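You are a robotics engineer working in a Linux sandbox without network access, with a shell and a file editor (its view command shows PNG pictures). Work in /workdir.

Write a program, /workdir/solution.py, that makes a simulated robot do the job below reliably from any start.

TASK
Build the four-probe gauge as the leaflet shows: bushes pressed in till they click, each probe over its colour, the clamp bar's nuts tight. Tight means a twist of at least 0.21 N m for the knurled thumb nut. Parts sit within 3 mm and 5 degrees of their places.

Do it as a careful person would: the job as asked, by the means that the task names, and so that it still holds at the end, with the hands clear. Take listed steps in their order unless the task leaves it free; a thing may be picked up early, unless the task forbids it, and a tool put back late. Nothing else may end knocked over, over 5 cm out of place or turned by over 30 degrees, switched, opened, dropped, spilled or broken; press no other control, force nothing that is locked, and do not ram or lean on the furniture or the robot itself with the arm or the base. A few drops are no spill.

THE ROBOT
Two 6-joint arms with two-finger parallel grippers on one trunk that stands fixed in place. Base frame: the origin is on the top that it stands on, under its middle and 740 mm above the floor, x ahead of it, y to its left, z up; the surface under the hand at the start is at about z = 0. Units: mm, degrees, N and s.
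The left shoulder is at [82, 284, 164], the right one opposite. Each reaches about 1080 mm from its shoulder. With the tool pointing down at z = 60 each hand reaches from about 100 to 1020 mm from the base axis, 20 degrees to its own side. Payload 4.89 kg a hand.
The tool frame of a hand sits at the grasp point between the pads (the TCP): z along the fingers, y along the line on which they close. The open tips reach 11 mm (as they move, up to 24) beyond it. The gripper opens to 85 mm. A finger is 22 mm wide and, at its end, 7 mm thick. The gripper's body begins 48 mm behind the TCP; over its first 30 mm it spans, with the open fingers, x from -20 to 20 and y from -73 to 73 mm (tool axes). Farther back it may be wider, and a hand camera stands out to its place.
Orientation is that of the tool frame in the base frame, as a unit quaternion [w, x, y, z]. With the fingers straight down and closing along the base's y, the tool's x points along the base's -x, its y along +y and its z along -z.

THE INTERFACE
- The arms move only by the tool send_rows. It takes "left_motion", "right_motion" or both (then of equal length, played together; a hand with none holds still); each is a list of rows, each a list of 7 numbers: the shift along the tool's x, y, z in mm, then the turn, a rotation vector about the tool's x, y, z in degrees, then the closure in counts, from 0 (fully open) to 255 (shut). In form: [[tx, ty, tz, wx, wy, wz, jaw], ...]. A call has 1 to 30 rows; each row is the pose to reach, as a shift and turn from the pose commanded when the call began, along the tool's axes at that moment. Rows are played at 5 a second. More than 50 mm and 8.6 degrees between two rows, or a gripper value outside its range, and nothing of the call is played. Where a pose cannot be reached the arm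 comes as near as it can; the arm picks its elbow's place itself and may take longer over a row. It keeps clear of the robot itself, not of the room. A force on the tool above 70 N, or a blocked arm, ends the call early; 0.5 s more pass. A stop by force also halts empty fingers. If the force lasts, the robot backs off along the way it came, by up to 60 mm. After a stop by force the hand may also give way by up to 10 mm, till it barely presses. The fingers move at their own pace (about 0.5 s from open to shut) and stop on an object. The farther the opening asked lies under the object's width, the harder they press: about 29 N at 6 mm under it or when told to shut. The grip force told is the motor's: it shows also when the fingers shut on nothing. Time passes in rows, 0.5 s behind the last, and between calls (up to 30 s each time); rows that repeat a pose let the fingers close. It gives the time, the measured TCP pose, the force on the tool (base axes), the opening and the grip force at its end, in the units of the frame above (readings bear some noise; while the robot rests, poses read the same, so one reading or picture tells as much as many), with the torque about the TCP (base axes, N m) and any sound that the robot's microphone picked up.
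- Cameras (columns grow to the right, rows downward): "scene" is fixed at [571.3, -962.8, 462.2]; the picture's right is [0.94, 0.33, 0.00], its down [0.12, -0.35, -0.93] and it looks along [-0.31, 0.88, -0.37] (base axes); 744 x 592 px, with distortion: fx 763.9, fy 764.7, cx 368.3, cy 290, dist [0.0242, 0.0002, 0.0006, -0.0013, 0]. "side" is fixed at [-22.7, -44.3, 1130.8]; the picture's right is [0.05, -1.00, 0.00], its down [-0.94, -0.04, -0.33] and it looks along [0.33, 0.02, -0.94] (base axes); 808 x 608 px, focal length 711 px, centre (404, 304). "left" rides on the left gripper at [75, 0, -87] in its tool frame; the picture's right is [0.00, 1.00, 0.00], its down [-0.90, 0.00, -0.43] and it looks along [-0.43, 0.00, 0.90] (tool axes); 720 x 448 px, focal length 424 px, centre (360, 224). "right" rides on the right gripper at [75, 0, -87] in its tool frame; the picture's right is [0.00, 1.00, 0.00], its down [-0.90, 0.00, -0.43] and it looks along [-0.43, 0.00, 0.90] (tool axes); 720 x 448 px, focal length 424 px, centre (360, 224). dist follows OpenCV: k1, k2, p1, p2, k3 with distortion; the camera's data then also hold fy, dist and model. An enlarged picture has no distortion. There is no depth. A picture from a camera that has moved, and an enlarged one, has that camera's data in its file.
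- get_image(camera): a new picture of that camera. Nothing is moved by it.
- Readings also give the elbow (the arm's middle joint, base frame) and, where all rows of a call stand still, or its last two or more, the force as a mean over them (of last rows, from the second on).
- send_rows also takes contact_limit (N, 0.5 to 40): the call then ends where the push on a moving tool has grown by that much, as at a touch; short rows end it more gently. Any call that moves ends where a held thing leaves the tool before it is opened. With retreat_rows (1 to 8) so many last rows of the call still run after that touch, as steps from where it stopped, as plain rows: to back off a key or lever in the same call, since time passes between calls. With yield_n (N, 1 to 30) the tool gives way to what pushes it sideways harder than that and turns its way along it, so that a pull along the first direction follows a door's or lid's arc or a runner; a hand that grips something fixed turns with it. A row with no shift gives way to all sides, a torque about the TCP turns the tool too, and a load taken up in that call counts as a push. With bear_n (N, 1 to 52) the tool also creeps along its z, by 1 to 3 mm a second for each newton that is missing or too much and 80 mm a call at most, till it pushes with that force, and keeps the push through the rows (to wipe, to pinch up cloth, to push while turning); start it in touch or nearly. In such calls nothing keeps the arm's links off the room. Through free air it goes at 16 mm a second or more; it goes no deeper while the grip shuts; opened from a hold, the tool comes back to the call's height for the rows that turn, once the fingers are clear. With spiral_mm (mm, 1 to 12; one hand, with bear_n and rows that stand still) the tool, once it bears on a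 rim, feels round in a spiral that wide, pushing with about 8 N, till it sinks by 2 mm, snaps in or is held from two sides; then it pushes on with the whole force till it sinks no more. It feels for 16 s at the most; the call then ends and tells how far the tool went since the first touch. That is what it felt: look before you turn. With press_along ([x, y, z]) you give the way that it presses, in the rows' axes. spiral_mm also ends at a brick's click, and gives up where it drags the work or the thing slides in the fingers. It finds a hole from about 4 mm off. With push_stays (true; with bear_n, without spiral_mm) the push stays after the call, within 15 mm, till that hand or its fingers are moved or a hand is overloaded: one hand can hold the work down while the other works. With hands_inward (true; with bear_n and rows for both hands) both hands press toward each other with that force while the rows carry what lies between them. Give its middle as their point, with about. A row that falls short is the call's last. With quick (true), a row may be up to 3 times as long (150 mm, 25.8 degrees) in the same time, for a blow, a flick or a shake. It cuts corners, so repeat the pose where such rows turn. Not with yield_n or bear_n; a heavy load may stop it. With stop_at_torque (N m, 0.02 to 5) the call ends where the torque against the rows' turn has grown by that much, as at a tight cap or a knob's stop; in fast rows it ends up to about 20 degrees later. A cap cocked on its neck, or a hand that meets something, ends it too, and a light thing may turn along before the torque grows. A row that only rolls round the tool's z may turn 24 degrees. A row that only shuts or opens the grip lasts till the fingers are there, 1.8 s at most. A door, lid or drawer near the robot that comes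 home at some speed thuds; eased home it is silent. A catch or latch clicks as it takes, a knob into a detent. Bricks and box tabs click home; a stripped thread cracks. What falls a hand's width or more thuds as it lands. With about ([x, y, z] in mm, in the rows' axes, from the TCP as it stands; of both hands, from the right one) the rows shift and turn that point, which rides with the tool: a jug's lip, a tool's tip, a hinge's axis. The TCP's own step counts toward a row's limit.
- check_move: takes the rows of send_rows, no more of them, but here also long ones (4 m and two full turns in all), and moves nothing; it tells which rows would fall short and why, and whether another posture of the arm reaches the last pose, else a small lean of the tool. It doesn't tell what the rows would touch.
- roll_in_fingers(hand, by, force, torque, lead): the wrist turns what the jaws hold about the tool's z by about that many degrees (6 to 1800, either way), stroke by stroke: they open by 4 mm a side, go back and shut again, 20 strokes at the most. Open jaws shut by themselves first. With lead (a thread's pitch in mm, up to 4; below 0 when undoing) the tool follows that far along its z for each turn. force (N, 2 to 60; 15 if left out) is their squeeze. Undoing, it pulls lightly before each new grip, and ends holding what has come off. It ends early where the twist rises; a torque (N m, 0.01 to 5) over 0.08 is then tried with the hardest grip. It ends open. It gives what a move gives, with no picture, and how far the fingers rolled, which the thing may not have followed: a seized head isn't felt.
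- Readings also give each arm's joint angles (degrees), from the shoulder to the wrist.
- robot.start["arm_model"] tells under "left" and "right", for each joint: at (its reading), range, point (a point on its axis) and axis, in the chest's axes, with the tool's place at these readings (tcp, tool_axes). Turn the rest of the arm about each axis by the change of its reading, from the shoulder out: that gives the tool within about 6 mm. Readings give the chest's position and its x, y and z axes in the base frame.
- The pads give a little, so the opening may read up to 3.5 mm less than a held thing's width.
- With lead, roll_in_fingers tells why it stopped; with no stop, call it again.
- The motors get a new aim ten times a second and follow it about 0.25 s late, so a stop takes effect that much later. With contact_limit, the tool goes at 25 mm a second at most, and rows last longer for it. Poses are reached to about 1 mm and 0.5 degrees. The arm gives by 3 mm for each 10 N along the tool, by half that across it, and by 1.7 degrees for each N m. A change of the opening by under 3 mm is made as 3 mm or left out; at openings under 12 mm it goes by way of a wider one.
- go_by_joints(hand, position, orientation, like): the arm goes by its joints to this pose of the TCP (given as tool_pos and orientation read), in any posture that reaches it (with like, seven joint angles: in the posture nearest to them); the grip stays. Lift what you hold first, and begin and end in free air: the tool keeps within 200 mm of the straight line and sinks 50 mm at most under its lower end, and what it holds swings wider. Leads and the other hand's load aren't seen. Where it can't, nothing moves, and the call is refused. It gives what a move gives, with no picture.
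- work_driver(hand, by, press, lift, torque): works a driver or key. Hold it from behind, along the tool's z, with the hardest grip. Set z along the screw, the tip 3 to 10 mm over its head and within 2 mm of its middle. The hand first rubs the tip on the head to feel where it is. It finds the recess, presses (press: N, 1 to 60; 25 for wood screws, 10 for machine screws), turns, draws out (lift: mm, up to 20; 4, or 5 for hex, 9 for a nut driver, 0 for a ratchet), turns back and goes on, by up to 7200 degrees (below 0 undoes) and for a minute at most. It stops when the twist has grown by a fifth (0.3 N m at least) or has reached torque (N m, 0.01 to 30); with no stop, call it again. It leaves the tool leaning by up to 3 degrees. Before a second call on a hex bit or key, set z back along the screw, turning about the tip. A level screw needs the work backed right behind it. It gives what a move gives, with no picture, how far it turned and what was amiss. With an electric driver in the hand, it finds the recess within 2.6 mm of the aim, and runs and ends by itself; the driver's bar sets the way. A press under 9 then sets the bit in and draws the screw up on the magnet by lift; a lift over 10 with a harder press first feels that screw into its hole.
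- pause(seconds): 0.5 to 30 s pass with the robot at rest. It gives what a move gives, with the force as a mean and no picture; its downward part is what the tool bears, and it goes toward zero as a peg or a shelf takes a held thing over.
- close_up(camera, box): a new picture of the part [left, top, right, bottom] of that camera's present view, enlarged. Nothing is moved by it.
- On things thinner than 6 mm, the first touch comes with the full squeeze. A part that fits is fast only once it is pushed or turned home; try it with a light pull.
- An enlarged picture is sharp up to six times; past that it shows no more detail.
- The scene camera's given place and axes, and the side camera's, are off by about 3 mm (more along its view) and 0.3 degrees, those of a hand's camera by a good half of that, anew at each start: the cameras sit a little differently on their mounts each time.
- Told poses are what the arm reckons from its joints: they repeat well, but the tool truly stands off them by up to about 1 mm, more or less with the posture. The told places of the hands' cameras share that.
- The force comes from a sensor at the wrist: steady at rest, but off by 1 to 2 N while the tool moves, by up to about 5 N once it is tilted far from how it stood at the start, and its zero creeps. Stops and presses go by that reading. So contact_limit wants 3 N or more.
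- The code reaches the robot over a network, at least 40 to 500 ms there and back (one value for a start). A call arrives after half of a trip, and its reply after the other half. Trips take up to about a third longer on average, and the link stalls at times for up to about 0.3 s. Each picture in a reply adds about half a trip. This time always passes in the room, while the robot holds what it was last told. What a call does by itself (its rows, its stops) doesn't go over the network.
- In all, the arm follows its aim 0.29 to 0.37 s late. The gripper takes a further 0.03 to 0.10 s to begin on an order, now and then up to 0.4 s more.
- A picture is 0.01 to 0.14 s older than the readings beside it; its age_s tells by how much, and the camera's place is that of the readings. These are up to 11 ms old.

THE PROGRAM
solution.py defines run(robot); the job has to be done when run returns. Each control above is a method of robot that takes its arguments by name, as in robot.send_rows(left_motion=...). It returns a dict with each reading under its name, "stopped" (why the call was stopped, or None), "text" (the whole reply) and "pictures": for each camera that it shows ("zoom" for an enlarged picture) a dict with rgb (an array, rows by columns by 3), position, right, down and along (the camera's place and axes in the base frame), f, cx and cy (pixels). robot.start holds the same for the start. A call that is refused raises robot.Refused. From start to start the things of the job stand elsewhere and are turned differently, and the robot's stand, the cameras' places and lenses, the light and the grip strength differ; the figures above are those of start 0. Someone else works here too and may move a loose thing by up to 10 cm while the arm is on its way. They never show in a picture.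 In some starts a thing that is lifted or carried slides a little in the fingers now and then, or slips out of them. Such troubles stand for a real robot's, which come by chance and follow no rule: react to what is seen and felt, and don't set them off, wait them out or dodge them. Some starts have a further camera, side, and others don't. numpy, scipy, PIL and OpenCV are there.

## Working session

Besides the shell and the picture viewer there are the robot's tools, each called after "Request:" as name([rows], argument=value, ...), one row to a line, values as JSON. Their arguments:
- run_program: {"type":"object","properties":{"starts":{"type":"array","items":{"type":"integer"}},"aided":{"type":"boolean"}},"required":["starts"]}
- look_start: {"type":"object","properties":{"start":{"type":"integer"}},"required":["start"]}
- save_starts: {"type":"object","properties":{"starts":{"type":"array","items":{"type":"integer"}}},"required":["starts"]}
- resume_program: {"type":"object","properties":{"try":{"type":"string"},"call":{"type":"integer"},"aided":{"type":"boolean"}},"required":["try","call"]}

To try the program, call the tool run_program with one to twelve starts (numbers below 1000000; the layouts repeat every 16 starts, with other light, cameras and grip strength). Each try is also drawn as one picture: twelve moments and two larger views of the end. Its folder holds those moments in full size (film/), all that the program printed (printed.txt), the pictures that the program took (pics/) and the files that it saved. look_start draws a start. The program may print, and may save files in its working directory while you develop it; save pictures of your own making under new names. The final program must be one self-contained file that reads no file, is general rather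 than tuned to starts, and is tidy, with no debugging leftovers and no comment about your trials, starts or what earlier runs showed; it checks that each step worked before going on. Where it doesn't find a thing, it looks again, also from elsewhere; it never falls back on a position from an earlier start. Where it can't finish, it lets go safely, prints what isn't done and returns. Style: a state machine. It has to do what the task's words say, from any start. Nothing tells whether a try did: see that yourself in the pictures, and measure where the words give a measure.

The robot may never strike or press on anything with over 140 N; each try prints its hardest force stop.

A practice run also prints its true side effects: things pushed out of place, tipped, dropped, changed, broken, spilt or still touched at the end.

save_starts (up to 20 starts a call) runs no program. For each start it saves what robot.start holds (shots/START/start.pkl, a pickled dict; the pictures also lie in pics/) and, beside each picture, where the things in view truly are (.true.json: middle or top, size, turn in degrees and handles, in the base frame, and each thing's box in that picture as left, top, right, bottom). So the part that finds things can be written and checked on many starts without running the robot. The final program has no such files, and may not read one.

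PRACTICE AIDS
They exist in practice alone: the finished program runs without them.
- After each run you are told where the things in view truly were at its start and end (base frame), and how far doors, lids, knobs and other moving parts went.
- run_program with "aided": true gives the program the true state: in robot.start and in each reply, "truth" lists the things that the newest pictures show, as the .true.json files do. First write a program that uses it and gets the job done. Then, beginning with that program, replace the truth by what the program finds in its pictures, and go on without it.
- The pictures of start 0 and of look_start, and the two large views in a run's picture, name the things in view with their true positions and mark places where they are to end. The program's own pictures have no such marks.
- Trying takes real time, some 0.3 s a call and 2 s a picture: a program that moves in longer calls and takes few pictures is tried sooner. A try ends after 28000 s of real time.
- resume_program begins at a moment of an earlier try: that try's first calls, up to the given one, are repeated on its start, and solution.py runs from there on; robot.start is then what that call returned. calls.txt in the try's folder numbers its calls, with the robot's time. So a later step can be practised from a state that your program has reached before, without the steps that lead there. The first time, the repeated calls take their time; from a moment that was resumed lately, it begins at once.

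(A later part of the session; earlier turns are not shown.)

Request:
run_program(starts=[216,217,218,219,220,221,222,223], aided=false)

```text
start 216: the program ran to its end; ended at 1423 s after 477 calls; force stops 0; side effects: none; picture: runs/030_start216/film.png
truly, at the start (base frame, mm): gauge frame middle [347.0, -24.0, 67.0], turned -178.0 degrees; red gauge probe middle [447.0, 235.0, 15.0], turned -1.0 degrees; yellow gauge probe middle [413.0, 301.0, 48.0], turned -90.0 degrees; green gauge probe middle [292.0, 141.0, 15.0], turned 176.0 degrees; blue gauge probe middle [413.0, 253.0, 45.0], turned -90.0 degrees; red clamp bar middle [399.0, -302.0, 37.0], turned -89.0 degrees; brass guide bush middle [351.0, 309.0, 21.0], turned -38.0 degrees; brass guide bush middle [259.0, 272.0, 10.0], turned 68.0 degrees; brass guide bush middle [376.0, 262.0, 21.0], turned -13.0 degrees; brass guide bush middle [258.0, 199.0, 10.0], turned 91.0 degrees; knurled thumb nut middle [340.0, -425.0, 16.0], turned 174.0 degrees; knurled thumb nut middle [340.0, -191.0, 16.0], turned 142.0 degrees; leaflet middle [603.0, -68.0, 133.0], turned -94.0 degrees; clamp bar board middle [354.0, -303.0, 10.0], turned -89.0 degrees
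truly, at the end (base frame, mm): gauge frame middle [346.0, -25.0, 67.0], turned -177.0 degrees; red gauge probe middle [406.0, -22.0, 68.0], turned 82.0 degrees; yellow gauge probe middle [366.0, -24.0, 59.0], turned -97.0 degrees; green gauge probe middle [326.0, -25.0, 65.0], turned -15.0 degrees; blue gauge probe middle [286.0, -28.0, 62.0], turned -95.0 degrees; red clamp bar middle [346.0, -25.0, 129.0], turned 3.0 degrees; brass guide bush middle [366.0, -24.0, 69.0], turned -127.0 degrees; brass guide bush middle [326.0, -26.0, 69.0], turned -128.0 degrees; brass guide bush middle [406.0, -22.0, 69.0], turned -49.0 degrees; brass guide bush middle [286.0, -27.0, 69.0], turned 115.0 degrees; knurled thumb nut middle [448.0, -20.0, 127.0], turned -104.0 degrees; knurled thumb nut middle [244.0, -29.0, 127.0], turned 119.0 degrees; white wiping cloth middle [304.0, -723.0, 18.0], its own corners [[345.0, -807.0, 1.0], [268.0, -770.0, 1.0], [257.0, -723.0, 1.0], [340.0, -593.0, 1.0]], 30% lying open; orange wiping cloth middle [65.0, -696.0, 15.0], its own corners [[21.0, -817.0, 10.0], [59.0, -739.0, 1.0], [130.0, -593.0, 1.0], [160.0, -715.0, 1.0]], 32% lying open; clamp bar board middle [354.0, -303.0, 10.0], turned -89.0 degrees
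the gauge is built

start 217: the program ran to its end; ended at 1433 s after 439 calls; force stops 0; side effects: none; picture: runs/030_start217/film.png
truly, at the start (base frame, mm): gauge frame middle [276.0, -29.0, 67.0], turned -18.0 degrees; red gauge probe middle [224.0, 183.0, 12.0], turned -80.0 degrees; yellow gauge probe middle [363.0, 251.0, 48.0], turned -90.0 degrees; green gauge probe middle [418.0, 109.0, 11.0], turned 150.0 degrees; blue gauge probe middle [363.0, 203.0, 45.0], turned -90.0 degrees; red clamp bar middle [353.0, -351.0, 37.0], turned -88.0 degrees; brass guide bush middle [320.0, 207.0, 21.0], turned -171.0 degrees; brass guide bush middle [312.0, 95.0, 21.0], turned -2.0 degrees; brass guide bush middle [241.0, 146.0, 21.0], turned -170.0 degrees; brass guide bush middle [248.0, 105.0, 21.0], turned -78.0 degrees; knurled thumb nut middle [285.0, -271.0, 16.0], turned -21.0 degrees; knurled thumb nut middle [301.0, -439.0, 16.0], turned -144.0 degrees; leaflet middle [564.0, -89.0, 133.0], turned -88.0 degrees; bush board middle [318.0, 179.0, 17.0], turned -90.0 degrees
truly, at the end (base frame, mm): gauge frame middle [276.0, -30.0, 67.0], turned -18.0 degrees; red gauge probe middle [219.0, -11.0, 68.0], turned 8.0 degrees; yellow gauge probe middle [257.0, -23.0, 59.0], turned -169.0 degrees; green gauge probe middle [295.0, -36.0, 65.0], turned 125.0 degrees; blue gauge probe middle [333.0, -48.0, 62.0], turned -143.0 degrees; red clamp bar middle [276.0, -30.0, 129.0], turned -18.0 degrees; brass guide bush middle [333.0, -48.0, 69.0], turned 162.0 degrees; brass guide bush middle [295.0, -36.0, 69.0], turned -27.0 degrees; brass guide bush middle [219.0, -11.0, 69.0], turned 167.0 degrees; brass guide bush middle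 [257.0, -24.0, 69.0], turned -79.0 degrees; knurled thumb nut middle [373.0, -61.0, 127.0], turned -36.0 degrees; knurled thumb nut middle [179.0, 1.0, 127.0], turned 176.0 degrees; white wiping cloth middle [254.0, -773.0, 18.0], its own corners [[295.0, -857.0, 1.0], [218.0, -820.0, 1.0], [207.0, -773.0, 1.0], [290.0, -643.0, 1.0]], 30% lying open; clamp bar board middle [308.0, -353.0, 10.0], turned -88.0 degrees
the gauge is built

start 218: the program ran to its end; ended at 1211 s after 443 calls; force stops 0; side effects: none; picture: runs/030_start218/film.png
truly, at the start (base frame, mm): gauge frame middle [264.0, -2.0, 67.0], turned -177.0 degrees; red gauge probe middle [337.0, 358.0, 7.0], turned 9.0 degrees; yellow gauge probe middle [351.0, 256.0, 48.0], turned -85.0 degrees; green gauge probe middle [457.0, 271.0, 7.0], turned -130.0 degrees; blue gauge probe middle [355.0, 209.0, 45.0], turned -85.0 degrees; red clamp bar middle [361.0, -350.0, 37.0], turned -85.0 degrees; brass guide bush middle [307.0, 161.0, 21.0], turned -118.0 degrees; brass guide bush middle [211.0, 93.0, 9.0], turned -126.0 degrees; brass guide bush middle [394.0, 164.0, 21.0], turned 10.0 degrees; brass guide bush middle [231.0, 334.0, 13.0], turned 83.0 degrees; knurled thumb nut middle [282.0, -442.0, 16.0], turned -174.0 degrees; knurled thumb nut middle [409.0, -275.0, 11.0], turned -155.0 degrees; leaflet middle [571.0, -106.0, 133.0], turned -94.0 degrees; bush board middle [313.0, 181.0, 17.0], turned -85.0 degrees
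truly, at the end (base frame, mm): gauge frame middle [263.0, -4.0, 67.0], turned -177.0 degrees; red gauge probe middle [323.0, 0.0, 68.0], turned -20.0 degrees; yellow gauge probe middle [283.0, -3.0, 59.0], turned -94.0 degrees; green gauge probe middle [243.0, -5.0, 65.0], turned -124.0 degrees; blue gauge probe middle [203.0, -7.0, 62.0], turned -173.0 degrees; red clamp bar middle [263.0, -3.0, 129.0], turned 4.0 degrees; brass guide bush middle [283.0, -2.0, 69.0], turned -127.0 degrees; brass guide bush middle [203.0, -7.0, 69.0], turned -142.0 degrees; brass guide bush middle [243.0, -5.0, 69.0], turned -34.0 degrees; brass guide bush middle [323.0, 0.0, 69.0], turned 28.0 degrees; knurled thumb nut middle [365.0, 2.0, 127.0], turned 168.0 degrees; knurled thumb nut middle [161.0, -10.0, 127.0], turned -154.0 degrees; white wiping cloth middle [254.0, -773.0, 18.0], its own corners [[295.0, -857.0, 1.0], [218.0, -820.0, 1.0], [207.0, -773.0, 1.0], [290.0, -643.0, 1.0]], 30% lying open; clamp bar board middle [316.0, -354.0, 10.0], turned -85.0 degrees; orange wiping cloth middle [15.0, -746.0, 15.0], its own corners [[-29.0, -867.0, 10.0], [9.0, -789.0, 1.0], [80.0, -643.0, 1.0], [110.0, -765.0, 1.0]], 32% lying open
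the gauge is built

start 219: the program ran to its end; ended at 1355 s after 463 calls; force stops 0; side effects: none; picture: runs/030_start219/film.png
truly, at the start (base frame, mm): gauge frame middle [313.0, -71.0, 67.0], turned -90.0 degrees; red gauge probe middle [209.0, 166.0, 7.0], turned 5.0 degrees; yellow gauge probe middle [363.0, 251.0, 48.0], turned -90.0 degrees; green gauge probe middle [330.0, 257.0, 15.0], turned 169.0 degrees; blue gauge probe middle [363.0, 203.0, 45.0], turned -90.0 degrees; red clamp bar middle [342.0, -385.0, 37.0], turned -85.0 degrees; brass guide bush middle [220.0, 301.0, 9.0], turned -1.0 degrees; brass guide bush middle [377.0, 292.0, 13.0], turned -131.0 degrees; brass guide bush middle [323.0, 141.0, 21.0], turned 178.0 degrees; brass guide bush middle [242.0, 131.0, 21.0], turned 95.0 degrees; knurled thumb nut middle [289.0, -401.0, 16.0], turned 36.0 degrees; knurled thumb nut middle [260.0, -482.0, 16.0], turned -102.0 degrees; leaflet middle [539.0, -93.0, 133.0], turned -88.0 degrees; bush board middle [318.0, 179.0, 17.0], turned -90.0 degrees
truly, at the end (base frame, mm): gauge frame middle [312.0, -71.0, 67.0], turned -90.0 degrees; red gauge probe middle [313.0, -11.0, 68.0], turned -11.0 degrees; yellow gauge probe middle [313.0, -51.0, 59.0], turned -92.0 degrees; green gauge probe middle [312.0, -91.0, 65.0], turned 32.0 degrees; blue gauge probe middle [312.0, -131.0, 62.0], turned -72.0 degrees; red clamp bar middle [312.0, -71.0, 129.0], turned 90.0 degrees; brass guide bush middle [312.0, -11.0, 69.0], turned -123.0 degrees; brass guide bush middle [312.0, -131.0, 69.0], turned -141.0 degrees; brass guide bush middle [312.0, -91.0, 69.0], turned -179.0 degrees; brass guide bush middle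 [312.0, -51.0, 69.0], turned 57.0 degrees; knurled thumb nut middle [312.0, -173.0, 127.0], turned -40.0 degrees; knurled thumb nut middle [312.0, 31.0, 127.0], turned -122.0 degrees; white wiping cloth middle [254.0, -773.0, 18.0], its own corners [[295.0, -857.0, 1.0], [218.0, -820.0, 1.0], [207.0, -773.0, 1.0], [290.0, -643.0, 1.0]], 30% lying open; clamp bar board middle [298.0, -389.0, 10.0], turned -85.0 degrees; orange wiping cloth middle [15.0, -746.0, 15.0], its own corners [[-29.0, -867.0, 10.0], [9.0, -789.0, 1.0], [80.0, -643.0, 1.0], [110.0, -765.0, 1.0]], 32% lying open
the gauge is built

start 220: the program ran to its end; ended at 1244 s after 416 calls; force stops 0; side effects: none; picture: runs/030_start220/film.png
truly, at the start (base frame, mm): gauge frame middle [258.0, -31.0, 67.0], turned -90.0 degrees; red gauge probe middle [368.0, 326.0, 7.0], turned -160.0 degrees; yellow gauge probe middle [313.0, 301.0, 48.0], turned -90.0 degrees; green gauge probe middle [303.0, 121.0, 12.0], turned 49.0 degrees; blue gauge probe middle [313.0, 253.0, 45.0], turned -90.0 degrees; red clamp bar middle [316.0, -315.0, 37.0], turned -92.0 degrees; brass guide bush middle [341.0, 132.0, 21.0], turned -92.0 degrees; brass guide bush middle [271.0, 182.0, 21.0], turned 105.0 degrees; brass guide bush middle [181.0, 277.0, 21.0], turned -64.0 degrees; brass guide bush middle [252.0, 219.0, 21.0], turned -179.0 degrees; knurled thumb nut middle [213.0, -235.0, 16.0], turned 29.0 degrees; knurled thumb nut middle [272.0, -332.0, 16.0], turned -72.0 degrees; leaflet middle [527.0, -66.0, 133.0], turned -90.0 degrees; bush board middle [268.0, 229.0, 17.0], turned -90.0 degrees; clamp bar board middle [271.0, -314.0, 10.0], turned -92.0 degrees
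truly, at the end (base frame, mm): gauge frame middle [257.0, -31.0, 67.0], turned -90.0 degrees; red gauge probe middle [257.0, 28.0, 68.0], turned -155.0 degrees; yellow gauge probe middle [257.0, -11.0, 59.0], turned -134.0 degrees; green gauge probe middle [257.0, -51.0, 65.0], turned 6.0 degrees; blue gauge probe middle [257.0, -91.0, 62.0], turned -176.0 degrees; red clamp bar middle [257.0, -31.0, 129.0], turned -90.0 degrees; brass guide bush middle [257.0, -91.0, 69.0], turned -127.0 degrees; brass guide bush middle [257.0, -51.0, 69.0], turned 94.0 degrees; brass guide bush middle [257.0, 29.0, 69.0], turned -148.0 degrees; brass guide bush middle [257.0, -11.0, 69.0], turned -179.0 degrees; knurled thumb nut middle [257.0, -133.0, 127.0], turned -56.0 degrees; knurled thumb nut middle [257.0, 71.0, 127.0], turned -89.0 degrees; white wiping cloth middle [204.0, -723.0, 18.0], its own corners [[245.0, -807.0, 1.0], [168.0, -770.0, 1.0], [157.0, -723.0, 1.0], [240.0, -593.0, 1.0]], 30% lying open; clamp bar board middle [271.0, -314.0, 10.0], turned -92.0 degrees; orange wiping cloth middle [-35.0, -696.0, 15.0], its own corners [[-79.0, -817.0, 10.0], [-41.0, -739.0, 1.0], [30.0, -593.0, 1.0], [60.0, -715.0, 1.0]], 32% lying open
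the gauge is built

start 221: the program ran to its end; ended at 1349 s after 460 calls; force stops 0; side effects: none; picture: runs/030_start221/film.png
truly, at the start (base frame, mm): gauge frame middle [305.0, -53.0, 67.0], turned -9.0 degrees; red gauge probe middle [237.0, 160.0, 15.0], turned -161.0 degrees; yellow gauge probe middle [353.0, 248.0, 48.0], turned -89.0 degrees; green gauge probe middle [229.0, 109.0, 15.0], turned -4.0 degrees; blue gauge probe middle [354.0, 200.0, 45.0], turned -89.0 degrees; red clamp bar middle [370.0, -352.0, 37.0], turned -85.0 degrees; brass guide bush middle [311.0, 92.0, 21.0], turned -160.0 degrees; brass guide bush middle [275.0, 41.0, 11.0], turned -173.0 degrees; brass guide bush middle [415.0, 120.0, 9.0], turned -47.0 degrees; brass guide bush middle [394.0, 242.0, 21.0], turned 176.0 degrees; knurled thumb nut middle [231.0, -252.0, 16.0], turned 109.0 degrees; knurled thumb nut middle [316.0, -429.0, 16.0], turned -142.0 degrees; leaflet middle [582.0, -3.0, 133.0], turned -89.0 degrees; bush board middle [310.0, 175.0, 17.0], turned -89.0 degrees
truly, at the end (base frame, mm): gauge frame middle [305.0, -54.0, 67.0], turned -9.0 degrees; red gauge probe middle [246.0, -44.0, 68.0], turned -2.0 degrees; yellow gauge probe middle [285.0, -50.0, 59.0], turned -121.0 degrees; green gauge probe middle [325.0, -57.0, 65.0], turned 17.0 degrees; blue gauge probe middle [364.0, -63.0, 62.0], turned -88.0 degrees; red clamp bar middle [305.0, -54.0, 129.0], turned -9.0 degrees; brass guide bush middle [285.0, -50.0, 69.0], turned -165.0 degrees; brass guide bush middle [364.0, -63.0, 69.0], turned -3.0 degrees; brass guide bush middle [245.0, -44.0, 69.0], turned -105.0 degrees; brass guide bush middle [324.0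, -57.0, 69.0], turned 106.0 degrees; knurled thumb nut middle [204.0, -37.0, 127.0], turned 38.0 degrees; knurled thumb nut middle [405.0, -70.0, 127.0], turned 147.0 degrees; white wiping cloth middle [254.0, -773.0, 18.0], its own corners [[295.0, -857.0, 1.0], [218.0, -820.0, 1.0], [207.0, -773.0, 1.0], [290.0, -643.0, 1.0]], 30% lying open; clamp bar board middle [325.0, -356.0, 10.0], turned -85.0 degrees; orange wiping cloth middle [15.0, -746.0, 15.0], its own corners [[-29.0, -867.0, 10.0], [9.0, -789.0, 1.0], [80.0, -643.0, 1.0], [110.0, -765.0, 1.0]], 32% lying open
the gauge is built

start 222: the program ran to its end; ended at 1439 s after 471 calls; force stops 0; side effects: none; picture: runs/030_start222/film.png
truly, at the start (base frame, mm): gauge frame middle [277.0, -75.0, 67.0], turned 14.0 degrees; red gauge probe middle [213.0, 244.0, 7.0], turned 3.0 degrees; yellow gauge probe middle [363.0, 251.0, 48.0], turned -90.0 degrees; green gauge probe middle [412.0, 67.0, 7.0], turned -25.0 degrees; blue gauge probe middle [363.0, 203.0, 45.0], turned -90.0 degrees; red clamp bar middle [358.0, -370.0, 37.0], turned -96.0 degrees; brass guide bush middle [250.0, 334.0, 13.0], turned 15.0 degrees; brass guide bush middle [317.0, 210.0, 21.0], turned -18.0 degrees; brass guide bush middle [392.0, 293.0, 13.0], turned 167.0 degrees; brass guide bush middle [415.0, 135.0, 13.0], turned -105.0 degrees; knurled thumb nut middle [254.0, -253.0, 16.0], turned 153.0 degrees; knurled thumb nut middle [403.0, -446.0, 11.0], turned 118.0 degrees; leaflet middle [562.0, -142.0, 133.0], turned -96.0 degrees; bush board middle [318.0, 179.0, 17.0], turned -90.0 degrees
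truly, at the end (base frame, mm): gauge frame middle [276.0, -76.0, 67.0], turned 14.0 degrees; red gauge probe middle [218.0, -91.0, 68.0], turned 49.0 degrees; yellow gauge probe middle [257.0, -81.0, 59.0], turned -175.0 degrees; green gauge probe middle [296.0, -71.0, 65.0], turned 21.0 degrees; blue gauge probe middle [335.0, -61.0, 62.0], turned -80.0 degrees; red clamp bar middle [277.0, -76.0, 129.0], turned 14.0 degrees; brass guide bush middle [335.0, -61.0, 69.0], turned 180.0 degrees; brass guide bush middle [296.0, -71.0, 69.0], turned -66.0 degrees; brass guide bush middle [257.0, -81.0, 69.0], turned 82.0 degrees; brass guide bush middle [218.0, -91.0, 69.0], turned 177.0 degrees; knurled thumb nut middle [375.0, -51.0, 127.0], turned 128.0 degrees; knurled thumb nut middle [178.0, -101.0, 127.0], turned 157.0 degrees; white wiping cloth middle [254.0, -773.0, 18.0], its own corners [[295.0, -857.0, 1.0], [218.0, -820.0, 1.0], [207.0, -773.0, 1.0], [290.0, -643.0, 1.0]], 30% lying open; clamp bar board middle [313.0, -365.0, 10.0], turned -96.0 degrees; orange wiping cloth middle [15.0, -746.0, 15.0], its own corners [[-29.0, -867.0, 10.0], [9.0, -789.0, 1.0], [80.0, -643.0, 1.0], [110.0, -765.0, 1.0]], 32% lying open
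the gauge is built

start 223: the program ran to its end; ended at 1304 s after 467 calls; force stops 0; side effects: none; picture: runs/030_start223/film.png
truly, at the start (base frame, mm): gauge frame middle [283.0, -142.0, 67.0], turned 1.0 degrees; red gauge probe middle [401.0, 269.0, 14.0], turned -148.0 degrees; yellow gauge probe middle [363.0, 251.0, 48.0], turned -90.0 degrees; green gauge probe middle [231.0, 228.0, 13.0], turned -144.0 degrees; blue gauge probe middle [363.0, 203.0, 45.0], turned -90.0 degrees; red clamp bar middle [354.0, -362.0, 37.0], turned -99.0 degrees; brass guide bush middle [319.0, 150.0, 21.0], turned -79.0 degrees; brass guide bush middle [316.0, 257.0, 21.0], turned 160.0 degrees; brass guide bush middle [249.0, 110.0, 21.0], turned -32.0 degrees; brass guide bush middle [329.0, 101.0, 21.0], turned -81.0 degrees; knurled thumb nut middle [402.0, -335.0, 16.0], turned -5.0 degrees; knurled thumb nut middle [397.0, -419.0, 13.0], turned -149.0 degrees; leaflet middle [559.0, -145.0, 133.0], turned -86.0 degrees; bush board middle [318.0, 179.0, 17.0], turned -90.0 degrees; clamp bar board middle [309.0, -356.0, 10.0], turned -99.0 degrees
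truly, at the end (base frame, mm): gauge frame middle [283.0, -142.0, 67.0], turned 1.0 degrees; red gauge probe middle [223.0, -143.0, 68.0], turned 23.0 degrees; yellow gauge probe middle [263.0, -143.0, 59.0], turned -74.0 degrees; green gauge probe middle [303.0, -142.0, 65.0], turned 9.0 degrees; blue gauge probe middle [343.0, -141.0, 62.0], turned -141.0 degrees; red clamp bar middle [283.0, -143.0, 129.0], turned 1.0 degrees; brass guide bush middle [263.0, -143.0, 69.0], turned -83.0 degrees; brass guide bush middle [303.0, -142.0, 69.0], turned 155.0 degrees; brass guide bush middle [343.0, -141.0, 69.0], turned -5.0 degrees; brass guide bush middle [223.0, -144.0, 69.0], turned 26.0 degrees; knurled thumb nut middle [385.0, -140.0, 127.0], turned -11.0 degrees; knurled thumb nut middle [181.0, -145.0, 127.0], turned -123.0 degrees; white wiping cloth middle [254.0, -773.0, 18.0], its own corners [[295.0, -857.0, 1.0], [218.0, -820.0, 1.0], [207.0, -773.0, 1.0], [290.0, -643.0, 1.0]], 30% lying open; clamp bar board middle [309.0, -356.0, 10.0], turned -99.0 degrees; orange wiping cloth middle [15.0, -746.0, 15.0], its own corners [[-29.0, -867.0, 10.0], [9.0, -789.0, 1.0], [80.0, -643.0, 1.0], [110.0, -765.0, 1.0]], 32% lying open
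the gauge is built
```

Request:
run_program(starts=[224,225,226,227,228,229,230,231], aided=false)

```text
start 224: the program ran to its end; ended at 2068 s after 799 calls; force stops 0; side effects: none; picture: runs/031_start224/film.png
truly, at the start (base frame, mm): gauge frame middle [336.0, -85.0, 67.0], turned 102.0 degrees; red gauge probe middle [392.0, 128.0, 15.0], turned 175.0 degrees; yellow gauge probe middle [363.0, 251.0, 48.0], turned -90.0 degrees; green gauge probe middle [246.0, 149.0, 15.0], turned -170.0 degrees; blue gauge probe middle [363.0, 203.0, 45.0], turned -90.0 degrees; red clamp bar middle [355.0, -374.0, 37.0], turned -92.0 degrees; brass guide bush middle [328.0, 366.0, 10.0], turned 13.0 degrees; brass guide bush middle [305.0, 114.0, 21.0], turned -112.0 degrees; brass guide bush middle [397.0, 171.0, 21.0], turned 178.0 degrees; brass guide bush middle [356.0, 62.0, 13.0], turned 140.0 degrees; knurled thumb nut middle [274.0, -445.0, 16.0], turned 52.0 degrees; knurled thumb nut middle [245.0, -269.0, 16.0], turned 57.0 degrees; leaflet middle [545.0, -126.0, 133.0], turned -83.0 degrees; bush board middle [318.0, 179.0, 17.0], turned -90.0 degrees
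truly, at the end (base frame, mm): gauge frame middle [335.0, -85.0, 67.0], turned 102.0 degrees; red gauge probe middle [347.0, -144.0, 68.0], turned 78.0 degrees; yellow gauge probe middle [339.0, -105.0, 59.0], turned -134.0 degrees; green gauge probe middle [331.0, -66.0, 65.0], turned -154.0 degrees; blue gauge probe middle [322.0, -26.0, 62.0], turned -116.0 degrees; red clamp bar middle [335.0, -85.0, 129.0], turned -78.0 degrees; brass guide bush middle [347.0, -144.0, 69.0], turned 18.0 degrees; brass guide bush middle [330.0, -66.0, 69.0], turned -110.0 degrees; brass guide bush middle [339.0, -105.0, 69.0], turned 177.0 degrees; brass guide bush middle [322.0, -27.0, 69.0], turned 8.0 degrees; knurled thumb nut middle [356.0, -185.0, 127.0], turned 22.0 degrees; knurled thumb nut middle [314.0, 15.0, 127.0], turned 30.0 degrees; white wiping cloth middle [254.0, -773.0, 18.0], its own corners [[295.0, -857.0, 1.0], [218.0, -820.0, 1.0], [207.0, -773.0, 1.0], [290.0, -643.0, 1.0]], 30% lying open; clamp bar board middle [310.0, -373.0, 10.0], turned -92.0 degrees
pick: the yellow probe is not in the fingers
insert: the right arm's move ended early: stopped in row 5 (right hand): the held thing left the tool; the commanded pose is now the measured one
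pick: the nut is not where it was
choose: no nut is in the pictures
choose: no nut is in the pictures
lay_out: the right arm's move ended early: stopped in row 5 (right hand): the held thing left the tool; the commanded pose is now the measured one
lay_out: the nut has been laid out again and again
the gauge is built

start 225: the program ran to its end; ended at 1684 s after 595 calls; force stops 0; side effects: none; picture: runs/031_start225/film.png
truly, at the start (base frame, mm): gauge frame middle [293.0, -88.0, 67.0], turned -112.0 degrees; red gauge probe middle [405.0, 229.0, 15.0], turned -11.0 degrees; yellow gauge probe middle [363.0, 251.0, 48.0], turned -90.0 degrees; green gauge probe middle [229.0, 131.0, 12.0], turned -122.0 degrees; blue gauge probe middle [363.0, 203.0, 45.0], turned -90.0 degrees; red clamp bar middle [360.0, -396.0, 37.0], turned -99.0 degrees; brass guide bush middle [241.0, 263.0, 21.0], turned 111.0 degrees; brass guide bush middle [327.0, 241.0, 21.0], turned -18.0 degrees; brass guide bush middle [455.0, 34.0, 10.0], turned -168.0 degrees; brass guide bush middle [258.0, 80.0, 21.0], turned -38.0 degrees; knurled thumb nut middle [231.0, -303.0, 12.0], turned 168.0 degrees; knurled thumb nut middle [409.0, -424.0, 12.0], turned 42.0 degrees; leaflet middle [570.0, -63.0, 133.0], turned -86.0 degrees; bush board middle [318.0, 179.0, 17.0], turned -90.0 degrees
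truly, at the end (base frame, mm): gauge frame middle [292.0, -88.0, 67.0], turned -112.0 degrees; red gauge probe middle [315.0, -33.0, 68.0], turned 172.0 degrees; yellow gauge probe middle [300.0, -69.0, 59.0], turned -168.0 degrees; green gauge probe middle [285.0, -106.0, 65.0], turned -81.0 degrees; blue gauge probe middle [270.0, -143.0, 62.0], turned 144.0 degrees; red clamp bar middle [292.0, -88.0, 129.0], turned 68.0 degrees; brass guide bush middle [300.0, -69.0, 69.0], turned 93.0 degrees; brass guide bush middle [315.0, -32.0, 69.0], turned -98.0 degrees; brass guide bush middle [269.0, -144.0, 69.0], turned -171.0 degrees; brass guide bush middle [285.0, -106.0, 69.0], turned -81.0 degrees; knurled thumb nut middle [331.0, 6.0, 127.0], turned 89.0 degrees; knurled thumb nut middle [254.0, -182.0, 127.0], turned 33.0 degrees; white wiping cloth middle [254.0, -773.0, 18.0], its own corners [[295.0, -857.0, 1.0], [218.0, -820.0, 1.0], [207.0, -773.0, 1.0], [290.0, -643.0, 1.0]], 30% lying open; clamp bar board middle [316.0, -389.0, 10.0], turned -99.0 degrees; orange wiping cloth middle [15.0, -746.0, 15.0], its own corners [[-29.0, -867.0, 10.0], [9.0, -789.0, 1.0], [80.0, -643.0, 1.0], [110.0, -765.0, 1.0]], 32% lying open
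lay_out: the left arm's move ended early: stopped in row 4 (left hand): the held thing left the tool; the commanded pose is now the measured one
pick: the green probe is not where it was
the gauge is built

start 226: the program ran to its end; ended at 1442 s after 505 calls; force stops 0; side effects: none; picture: runs/031_start226/film.png
truly, at the start (base frame, mm): gauge frame middle [253.0, -75.0, 67.0], turned 98.0 degrees; red gauge probe middle [279.0, 321.0, 7.0], turned 81.0 degrees; yellow gauge probe middle [363.0, 251.0, 48.0], turned -90.0 degrees; green gauge probe middle [339.0, 333.0, 7.0], turned 123.0 degrees; blue gauge probe middle [363.0, 203.0, 45.0], turned -90.0 degrees; red clamp bar middle [366.0, -371.0, 37.0], turned -87.0 degrees; brass guide bush middle [402.0, 146.0, 21.0], turned -167.0 degrees; brass guide bush middle [402.0, 240.0, 21.0], turned -12.0 degrees; brass guide bush middle [419.0, 62.0, 11.0], turned -176.0 degrees; brass guide bush middle [323.0, 117.0, 21.0], turned -105.0 degrees; knurled thumb nut middle [400.0, -280.0, 16.0], turned 8.0 degrees; knurled thumb nut middle [263.0, -400.0, 16.0], turned -176.0 degrees; leaflet middle [555.0, -72.0, 133.0], turned -95.0 degrees; bush board middle [318.0, 179.0, 17.0], turned -90.0 degrees
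truly, at the end (base frame, mm): gauge frame middle [252.0, -75.0, 67.0], turned 98.0 degrees; red gauge probe middle [261.0, -135.0, 68.0], turned -171.0 degrees; yellow gauge probe middle [255.0, -95.0, 59.0], turned -94.0 degrees; green gauge probe middle [249.0, -55.0, 65.0], turned 10.0 degrees; blue gauge probe middle [243.0, -16.0, 62.0], turned -153.0 degrees; red clamp bar middle [252.0, -75.0, 129.0], turned 98.0 degrees; brass guide bush middle [255.0, -95.0, 69.0], turned 152.0 degrees; brass guide bush middle [244.0, -16.0, 69.0], turned -96.0 degrees; brass guide bush middle [261.0, -135.0, 69.0], turned 84.0 degrees; brass guide bush middle [249.0, -56.0, 69.0], turned -109.0 degrees; knurled thumb nut middle [238.0, 26.0, 127.0], turned -56.0 degrees; knurled thumb nut middle [267.0, -176.0, 127.0], turned 146.0 degrees; white wiping cloth middle [254.0, -773.0, 18.0], its own corners [[295.0, -857.0, 1.0], [218.0, -820.0, 1.0], [207.0, -773.0, 1.0], [290.0, -643.0, 1.0]], 30% lying open; clamp bar board middle [321.0, -374.0, 10.0], turned -87.0 degrees; orange wiping cloth middle [15.0, -746.0, 15.0], its own corners [[-29.0, -867.0, 10.0], [9.0, -789.0, 1.0], [80.0, -643.0, 1.0], [110.0, -765.0, 1.0]], 32% lying open
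pick: the red probe is not in the fingers
the gauge is built

start 227: the program ran to its end; ended at 1485 s after 459 calls; force stops 0; side effects: none; picture: runs/031_start227/film.png
truly, at the start (base frame, mm): gauge frame middle [314.0, -46.0, 67.0], turned 161.0 degrees; red gauge probe middle [241.0, 301.0, 7.0], turned 96.0 degrees; yellow gauge probe middle [333.0, 260.0, 48.0], turned -88.0 degrees; green gauge probe middle [282.0, 125.0, 15.0], turned 175.0 degrees; blue gauge probe middle [335.0, 212.0, 45.0], turned -88.0 degrees; red clamp bar middle [365.0, -398.0, 37.0], turned -102.0 degrees; brass guide bush middle [240.0, 86.0, 21.0], turned -163.0 degrees; brass guide bush middle [294.0, 278.0, 21.0], turned 160.0 degrees; brass guide bush middle [332.0, 6.0, 10.0], turned 93.0 degrees; brass guide bush middle [411.0, 289.0, 13.0], turned -17.0 degrees; knurled thumb nut middle [264.0, -260.0, 16.0], turned 130.0 degrees; knurled thumb nut middle [270.0, -332.0, 16.0], turned 121.0 degrees; leaflet middle [571.0, -70.0, 133.0], turned -93.0 degrees; bush board middle [291.0, 187.0, 17.0], turned -88.0 degrees
truly, at the end (base frame, mm): gauge frame middle [314.0, -47.0, 67.0], turned 161.0 degrees; red gauge probe middle [371.0, -66.0, 68.0], turned -9.0 degrees; yellow gauge probe middle [333.0, -53.0, 59.0], turned -165.0 degrees; green gauge probe middle [295.0, -40.0, 65.0], turned 73.0 degrees; blue gauge probe middle [257.0, -28.0, 62.0], turned -93.0 degrees; red clamp bar middle [314.0, -47.0, 129.0], turned -19.0 degrees; brass guide bush middle [295.0, -40.0, 69.0], turned 179.0 degrees; brass guide bush middle [333.0, -53.0, 69.0], turned 151.0 degrees; brass guide bush middle [257.0, -27.0, 69.0], turned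 -25.0 degrees; brass guide bush middle [371.0, -66.0, 69.0], turned -102.0 degrees; knurled thumb nut middle [217.0, -14.0, 127.0], turned 109.0 degrees; knurled thumb nut middle [410.0, -80.0, 127.0], turned 150.0 degrees; white wiping cloth middle [254.0, -773.0, 18.0], its own corners [[295.0, -857.0, 1.0], [218.0, -820.0, 1.0], [207.0, -773.0, 1.0], [290.0, -643.0, 1.0]], 30% lying open; clamp bar board middle [321.0, -388.0, 10.0], turned -102.0 degrees; orange wiping cloth middle [15.0, -746.0, 15.0], its own corners [[-29.0, -867.0, 10.0], [9.0, -789.0, 1.0], [80.0, -643.0, 1.0], [110.0, -765.0, 1.0]], 32% lying open
the gauge is built

start 228: the program ran to its end; ended at 1396 s after 487 calls; force stops 0; side effects: none; picture: runs/031_start228/film.png
truly, at the start (base frame, mm): gauge frame middle [214.0, -84.0, 67.0], turned -26.0 degrees; red gauge probe middle [173.0, 200.0, 11.0], turned -27.0 degrees; yellow gauge probe middle [313.0, 251.0, 48.0], turned -90.0 degrees; green gauge probe middle [260.0, 265.0, 15.0], turned -147.0 degrees; blue gauge probe middle [313.0, 203.0, 45.0], turned -90.0 degrees; red clamp bar middle [304.0, -403.0, 37.0], turned -94.0 degrees; brass guide bush middle [201.0, 244.0, 21.0], turned 29.0 degrees; brass guide bush middle [267.0, 211.0, 21.0], turned -171.0 degrees; brass guide bush middle [172.0, 25.0, 13.0], turned 48.0 degrees; brass guide bush middle [260.0, 104.0, 21.0], turned -56.0 degrees; knurled thumb nut middle [170.0, -278.0, 12.0], turned 152.0 degrees; knurled thumb nut middle [347.0, -380.0, 16.0], turned -179.0 degrees; leaflet middle [503.0, -110.0, 133.0], turned -96.0 degrees; bush board middle [268.0, 179.0, 17.0], turned -90.0 degrees
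truly, at the end (base frame, mm): gauge frame middle [214.0, -86.0, 67.0], turned -26.0 degrees; red gauge probe middle [160.0, -59.0, 68.0], turned -13.0 degrees; yellow gauge probe middle [195.0, -77.0, 59.0], turned -95.0 degrees; green gauge probe middle [231.0, -95.0, 65.0], turned -31.0 degrees; blue gauge probe middle [267.0, -112.0, 62.0], turned -98.0 degrees; red clamp bar middle [214.0, -86.0, 129.0], turned -26.0 degrees; brass guide bush middle [196.0, -77.0, 69.0], turned 22.0 degrees; brass guide bush middle [232.0, -94.0, 69.0], turned 111.0 degrees; brass guide bush middle [160.0, -59.0, 69.0], turned 44.0 degrees; brass guide bush middle [267.0, -112.0, 69.0], turned -101.0 degrees; knurled thumb nut middle [122.0, -40.0, 127.0], turned 173.0 degrees; knurled thumb nut middle [305.0, -131.0, 127.0], turned 154.0 degrees; white wiping cloth middle [204.0, -773.0, 18.0], its own corners [[245.0, -857.0, 1.0], [168.0, -820.0, 1.0], [157.0, -773.0, 1.0], [240.0, -643.0, 1.0]], 30% lying open; clamp bar board middle [259.0, -400.0, 10.0], turned -94.0 degrees
the gauge is built

start 229: the program ran to its end; ended at 1285 s after 443 calls; force stops 0; side effects: none; picture: runs/031_start229/film.png
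truly, at the start (base frame, mm): gauge frame middle [271.0, -85.0, 67.0], turned 8.0 degrees; red gauge probe middle [266.0, 255.0, 15.0], turned 14.0 degrees; yellow gauge probe middle [319.0, 254.0, 48.0], turned -90.0 degrees; green gauge probe middle [355.0, 75.0, 12.0], turned -14.0 degrees; blue gauge probe middle [318.0, 206.0, 45.0], turned -90.0 degrees; red clamp bar middle [306.0, -330.0, 37.0], turned -93.0 degrees; brass guide bush middle [184.0, 139.0, 21.0], turned -116.0 degrees; brass guide bush middle [363.0, 266.0, 21.0], turned 142.0 degrees; brass guide bush middle [189.0, 93.0, 21.0], turned 134.0 degrees; brass guide bush middle [273.0, 139.0, 21.0], turned -159.0 degrees; knurled thumb nut middle [358.0, -333.0, 12.0], turned 22.0 degrees; knurled thumb nut middle [207.0, -333.0, 16.0], turned 58.0 degrees; leaflet middle [525.0, -75.0, 133.0], turned -88.0 degrees; bush board middle [273.0, 182.0, 17.0], turned -90.0 degrees; clamp bar board middle [261.0, -328.0, 10.0], turned -93.0 degrees
truly, at the end (base frame, mm): gauge frame middle [271.0, -85.0, 67.0], turned 9.0 degrees; red gauge probe middle [211.0, -95.0, 68.0], turned -10.0 degrees; yellow gauge probe middle [251.0, -89.0, 59.0], turned -176.0 degrees; green gauge probe middle [290.0, -83.0, 65.0], turned 9.0 degrees; blue gauge probe middle [330.0, -76.0, 62.0], turned -90.0 degrees; red clamp bar middle [271.0, -86.0, 129.0], turned 9.0 degrees; brass guide bush middle [211.0, -94.0, 69.0], turned -150.0 degrees; brass guide bush middle [330.0, -77.0, 69.0], turned 123.0 degrees; brass guide bush middle [290.0, -82.0, 69.0], turned 149.0 degrees; brass guide bush middle [251.0, -88.0, 69.0], turned 155.0 degrees; knurled thumb nut middle [170.0, -101.0, 127.0], turned 55.0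 degrees; knurled thumb nut middle [372.0, -70.0, 127.0], turned 48.0 degrees; white wiping cloth middle [204.0, -773.0, 18.0], its own corners [[245.0, -857.0, 1.0], [168.0, -820.0, 1.0], [157.0, -773.0, 1.0], [240.0, -643.0, 1.0]], 30% lying open; clamp bar board middle [261.0, -328.0, 10.0], turned -93.0 degrees
the gauge is built

start 230: the program ran to its end; ended at 1351 s after 477 calls; force stops 0; side effects: none; picture: runs/031_start230/film.png
truly, at the start (base frame, mm): gauge frame middle [363.0, -42.0, 67.0], turned -94.0 degrees; red gauge probe middle [423.0, 346.0, 7.0], turned 87.0 degrees; yellow gauge probe middle [413.0, 301.0, 48.0], turned -90.0 degrees; green gauge probe middle [355.0, 145.0, 15.0], turned -18.0 degrees; blue gauge probe middle [413.0, 253.0, 45.0], turned -90.0 degrees; red clamp bar middle [413.0, -311.0, 37.0], turned -90.0 degrees; brass guide bush middle [290.0, 282.0, 21.0], turned -174.0 degrees; brass guide bush middle [277.0, 383.0, 13.0], turned 114.0 degrees; brass guide bush middle [362.0, 238.0, 21.0], turned 136.0 degrees; brass guide bush middle [439.0, 44.0, 10.0], turned -27.0 degrees; knurled thumb nut middle [322.0, -212.0, 16.0], turned 158.0 degrees; knurled thumb nut middle [268.0, -246.0, 9.0], turned -134.0 degrees; leaflet middle [601.0, 22.0, 133.0], turned -85.0 degrees; bush board middle [368.0, 229.0, 17.0], turned -90.0 degrees; clamp bar board middle [368.0, -311.0, 10.0], turned -90.0 degrees
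truly, at the end (base frame, mm): gauge frame middle [361.0, -42.0, 67.0], turned -94.0 degrees; red gauge probe middle [366.0, 18.0, 68.0], turned 96.0 degrees; yellow gauge probe middle [362.0, -22.0, 59.0], turned -94.0 degrees; green gauge probe middle [360.0, -62.0, 65.0], turned -40.0 degrees; blue gauge probe middle [357.0, -102.0, 62.0], turned -132.0 degrees; red clamp bar middle [361.0, -42.0, 129.0], turned -94.0 degrees; brass guide bush middle [365.0, 18.0, 69.0], turned 133.0 degrees; brass guide bush middle [360.0, -62.0, 69.0], turned 121.0 degrees; brass guide bush middle [357.0, -102.0, 69.0], turned 62.0 degrees; brass guide bush middle [363.0, -22.0, 69.0], turned -88.0 degrees; knurled thumb nut middle [354.0, -144.0, 127.0], turned 135.0 degrees; knurled thumb nut middle [368.0, 60.0, 127.0], turned 170.0 degrees; white wiping cloth middle [304.0, -723.0, 18.0], its own corners [[345.0, -807.0, 1.0], [268.0, -770.0, 1.0], [257.0, -723.0, 1.0], [340.0, -593.0, 1.0]], 30% lying open; orange wiping cloth middle [65.0, -696.0, 15.0], its own corners [[21.0, -817.0, 10.0], [59.0, -739.0, 1.0], [130.0, -593.0, 1.0], [160.0, -715.0, 1.0]], 32% lying open; clamp bar board middle [368.0, -311.0, 10.0], turned -90.0 degrees
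the gauge is built

start 231: the program ran to its end; ended at 1513 s after 519 calls; force stops 0; side effects: none; picture: runs/031_start231/film.png
truly, at the start (base frame, mm): gauge frame middle [326.0, -85.0, 67.0], turned -115.0 degrees; red gauge probe middle [240.0, 124.0, 15.0], turned 179.0 degrees; yellow gauge probe middle [363.0, 251.0, 48.0], turned -90.0 degrees; green gauge probe middle [393.0, 76.0, 12.0], turned 6.0 degrees; blue gauge probe middle [363.0, 203.0, 45.0], turned -90.0 degrees; red clamp bar middle [363.0, -361.0, 37.0], turned -90.0 degrees; brass guide bush middle [230.0, 291.0, 13.0], turned -11.0 degrees; brass guide bush middle [402.0, 188.0, 21.0], turned -178.0 degrees; brass guide bush middle [304.0, 118.0, 21.0], turned -54.0 degrees; brass guide bush middle [203.0, 169.0, 9.0], turned -84.0 degrees; knurled thumb nut middle [320.0, -327.0, 16.0], turned 93.0 degrees; knurled thumb nut middle [286.0, -493.0, 12.0], turned -47.0 degrees; leaflet middle [551.0, -187.0, 133.0], turned -85.0 degrees; bush board middle [318.0, 179.0, 17.0], turned -90.0 degrees; clamp bar board middle [318.0, -361.0, 10.0], turned -90.0 degrees
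truly, at the end (base frame, mm): gauge frame middle [326.0, -85.0, 67.0], turned -115.0 degrees; red gauge probe middle [351.0, -31.0, 68.0], turned 80.0 degrees; yellow gauge probe middle [334.0, -67.0, 59.0], turned -103.0 degrees; green gauge probe middle [317.0, -103.0, 65.0], turned 72.0 degrees; blue gauge probe middle [300.0, -139.0, 62.0], turned -113.0 degrees; red clamp bar middle [326.0, -85.0, 129.0], turned -115.0 degrees; brass guide bush middle [317.0, -103.0, 69.0], turned -83.0 degrees; brass guide bush middle [334.0, -67.0, 69.0], turned 157.0 degrees; brass guide bush middle [300.0, -139.0, 69.0], turned 73.0 degrees; brass guide bush middle [351.0, -31.0, 69.0], turned -159.0 degrees; knurled thumb nut middle [282.0, -178.0, 127.0], turned 76.0 degrees; knurled thumb nut middle [369.0, 7.0, 127.0], turned -13.0 degrees; white wiping cloth middle [254.0, -773.0, 18.0], its own corners [[295.0, -857.0, 1.0], [218.0, -820.0, 1.0], [207.0, -773.0, 1.0], [290.0, -643.0, 1.0]], 30% lying open; clamp bar board middle [318.0, -361.0, 10.0], turned -90.0 degrees
pick: the bush is not where it was
the gauge is built
```

```bash
cd /workdir; cp solution.py dev/final_v3.py; cp -r src /workdir/dev/src_v3; python3 - <<'P'
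import sys,glob,cv2,numpy as np,os
run='031_start224'; fs=sorted(f for f in glob.glob(f'/workdir/runs/{run}/pics/*.png') if not os.path.basename(f).startswith('000'))
fs.sort(key=lambda f:int(os.path.basename(f).split('_')[0]))
calls=[l.split() for l in open(f'/workdir/runs/{run}/calls.txt')]; pc=[c for c in calls if c[3] in('get_image','close_up')]
print([c[0] for c in calls if c[3].startswith('roll')])
print(' '.join(f"{c[0]}:{os.path.basename(f)[:-4]}" for c,f in zip(pc,fs) if int(c[0])>400))
P
```

```text
['577', '578', '579', '795', '796', '797']
401:447_zoom 402:448_zoom 403:449_zoom 411:457_zoom 413:459_zoom 415:461_zoom 417:463_right 419:465_right 421:467_right 424:471_right 431:478_right 432:479_right 434:481_right 435:482_right 443:490_right 445:492_zoom 447:494_zoom 449:497_zoom 452:500_zoom 460:508_right 462:510_right 464:512_right 466:514_right 468:516_right 470:518_right 473:521_left 475:523_left 477:525_left 479:527_left 481:530_left 483:532_left 486:535_zoom 488:537_zoom 490:539_zoom 494:543_zoom 507:557_zoom 509:559_zoom 511:561_zoom 514:564_zoom 517:567_right 519:569_right 521:571_right 523:573_right 525:576_right 527:578_right 530:581_left 532:583_left 534:585_left 536:587_left 538:589_left 540:591_left 543:594_zoom 545:596_zoom 547:598_zoom 550:601_zoom 557:609_right 558:610_zoom 560:612_right 561:613_zoom 573:625_zoom 582:636_right 584:638_right 586:640_right 588:642_right 590:644_right 592:646_right 595:649_left 597:651_left 599:653_left 601:655_left 603:657_left 605:659_left 607:661_left 609:663_left 611:665_left 613:667_left 615:669_left 617:671_left 620:674_right 622:676_right 624:678_right 626:681_right 628:683_right 630:685_right 632:687_zoom 634:689_zoom 637:692_zoom 640:695_zoom 653:708_zoom 655:710_zoom 657:712_zoom 660:716_zoom 668:724_right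 670:726_right 672:728_right 674:730_right 676:732_right 678:734_right 681:737_left 683:739_left 685:741_left 687:743_left 689:745_left 691:747_left 694:750_zoom 696:752_zoom 698:754_zoom 701:758_zoom 714:771_zoom 716:773_zoom 718:775_zoom 721:778_zoom 734:791_right 736:794_right 738:796_right 740:798_right 742:800_right 744:802_right 747:805_left 749:807_left 751:809_left 753:811_left 755:813_left 757:815_left 760:818_zoom 762:820_zoom 764:822_zoom 768:826_zoom 775:833_right 776:834_zoom 778:836_right 779:837_zoom 791:850_zoom
```

```bash
cd /workdir && python3 - <<'P'
import glob,cv2,numpy as np,os
ids=[492,497,500,535,539,543,557,561,564,594,598,601,687,692,695,708,712,716,750,754,758,771,775,778,818,822,826,834]
ims=[]
for i in ids:
    im=cv2.resize(cv2.imread(glob.glob(f'runs/031_start224/pics/{i}_*.png')[0]),(300,187),interpolation=cv2.INTER_AREA); cv2.putText(im,str(i),(4,18),0,0.6,(0,0,255),2); ims.append(im)
ims+=[ims[0]*0]*2
cv2.imwrite('v/n224.png',np.vstack([np.hstack(ims[i:i+6]) for i in range(0,30,6)]))
ids=[636,638,640,642,644,646,674,676,678,681,683,685]
ims=[]
for i in ids:
    im=cv2.resize(cv2.imread(glob.glob(f'runs/031_start224/pics/{i}_*.png')[0]),(540,336),interpolation=cv2.INTER_AREA); cv2.putText(im,str(i),(4,18),0,0.6,(0,0,255),2); ims.append(im)
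cv2.imwrite('v/s224.png',np.vstack([np.hstack(ims[i:i+3]) for i in range(0,12,3)]))
P
```

```text
(no output)
```

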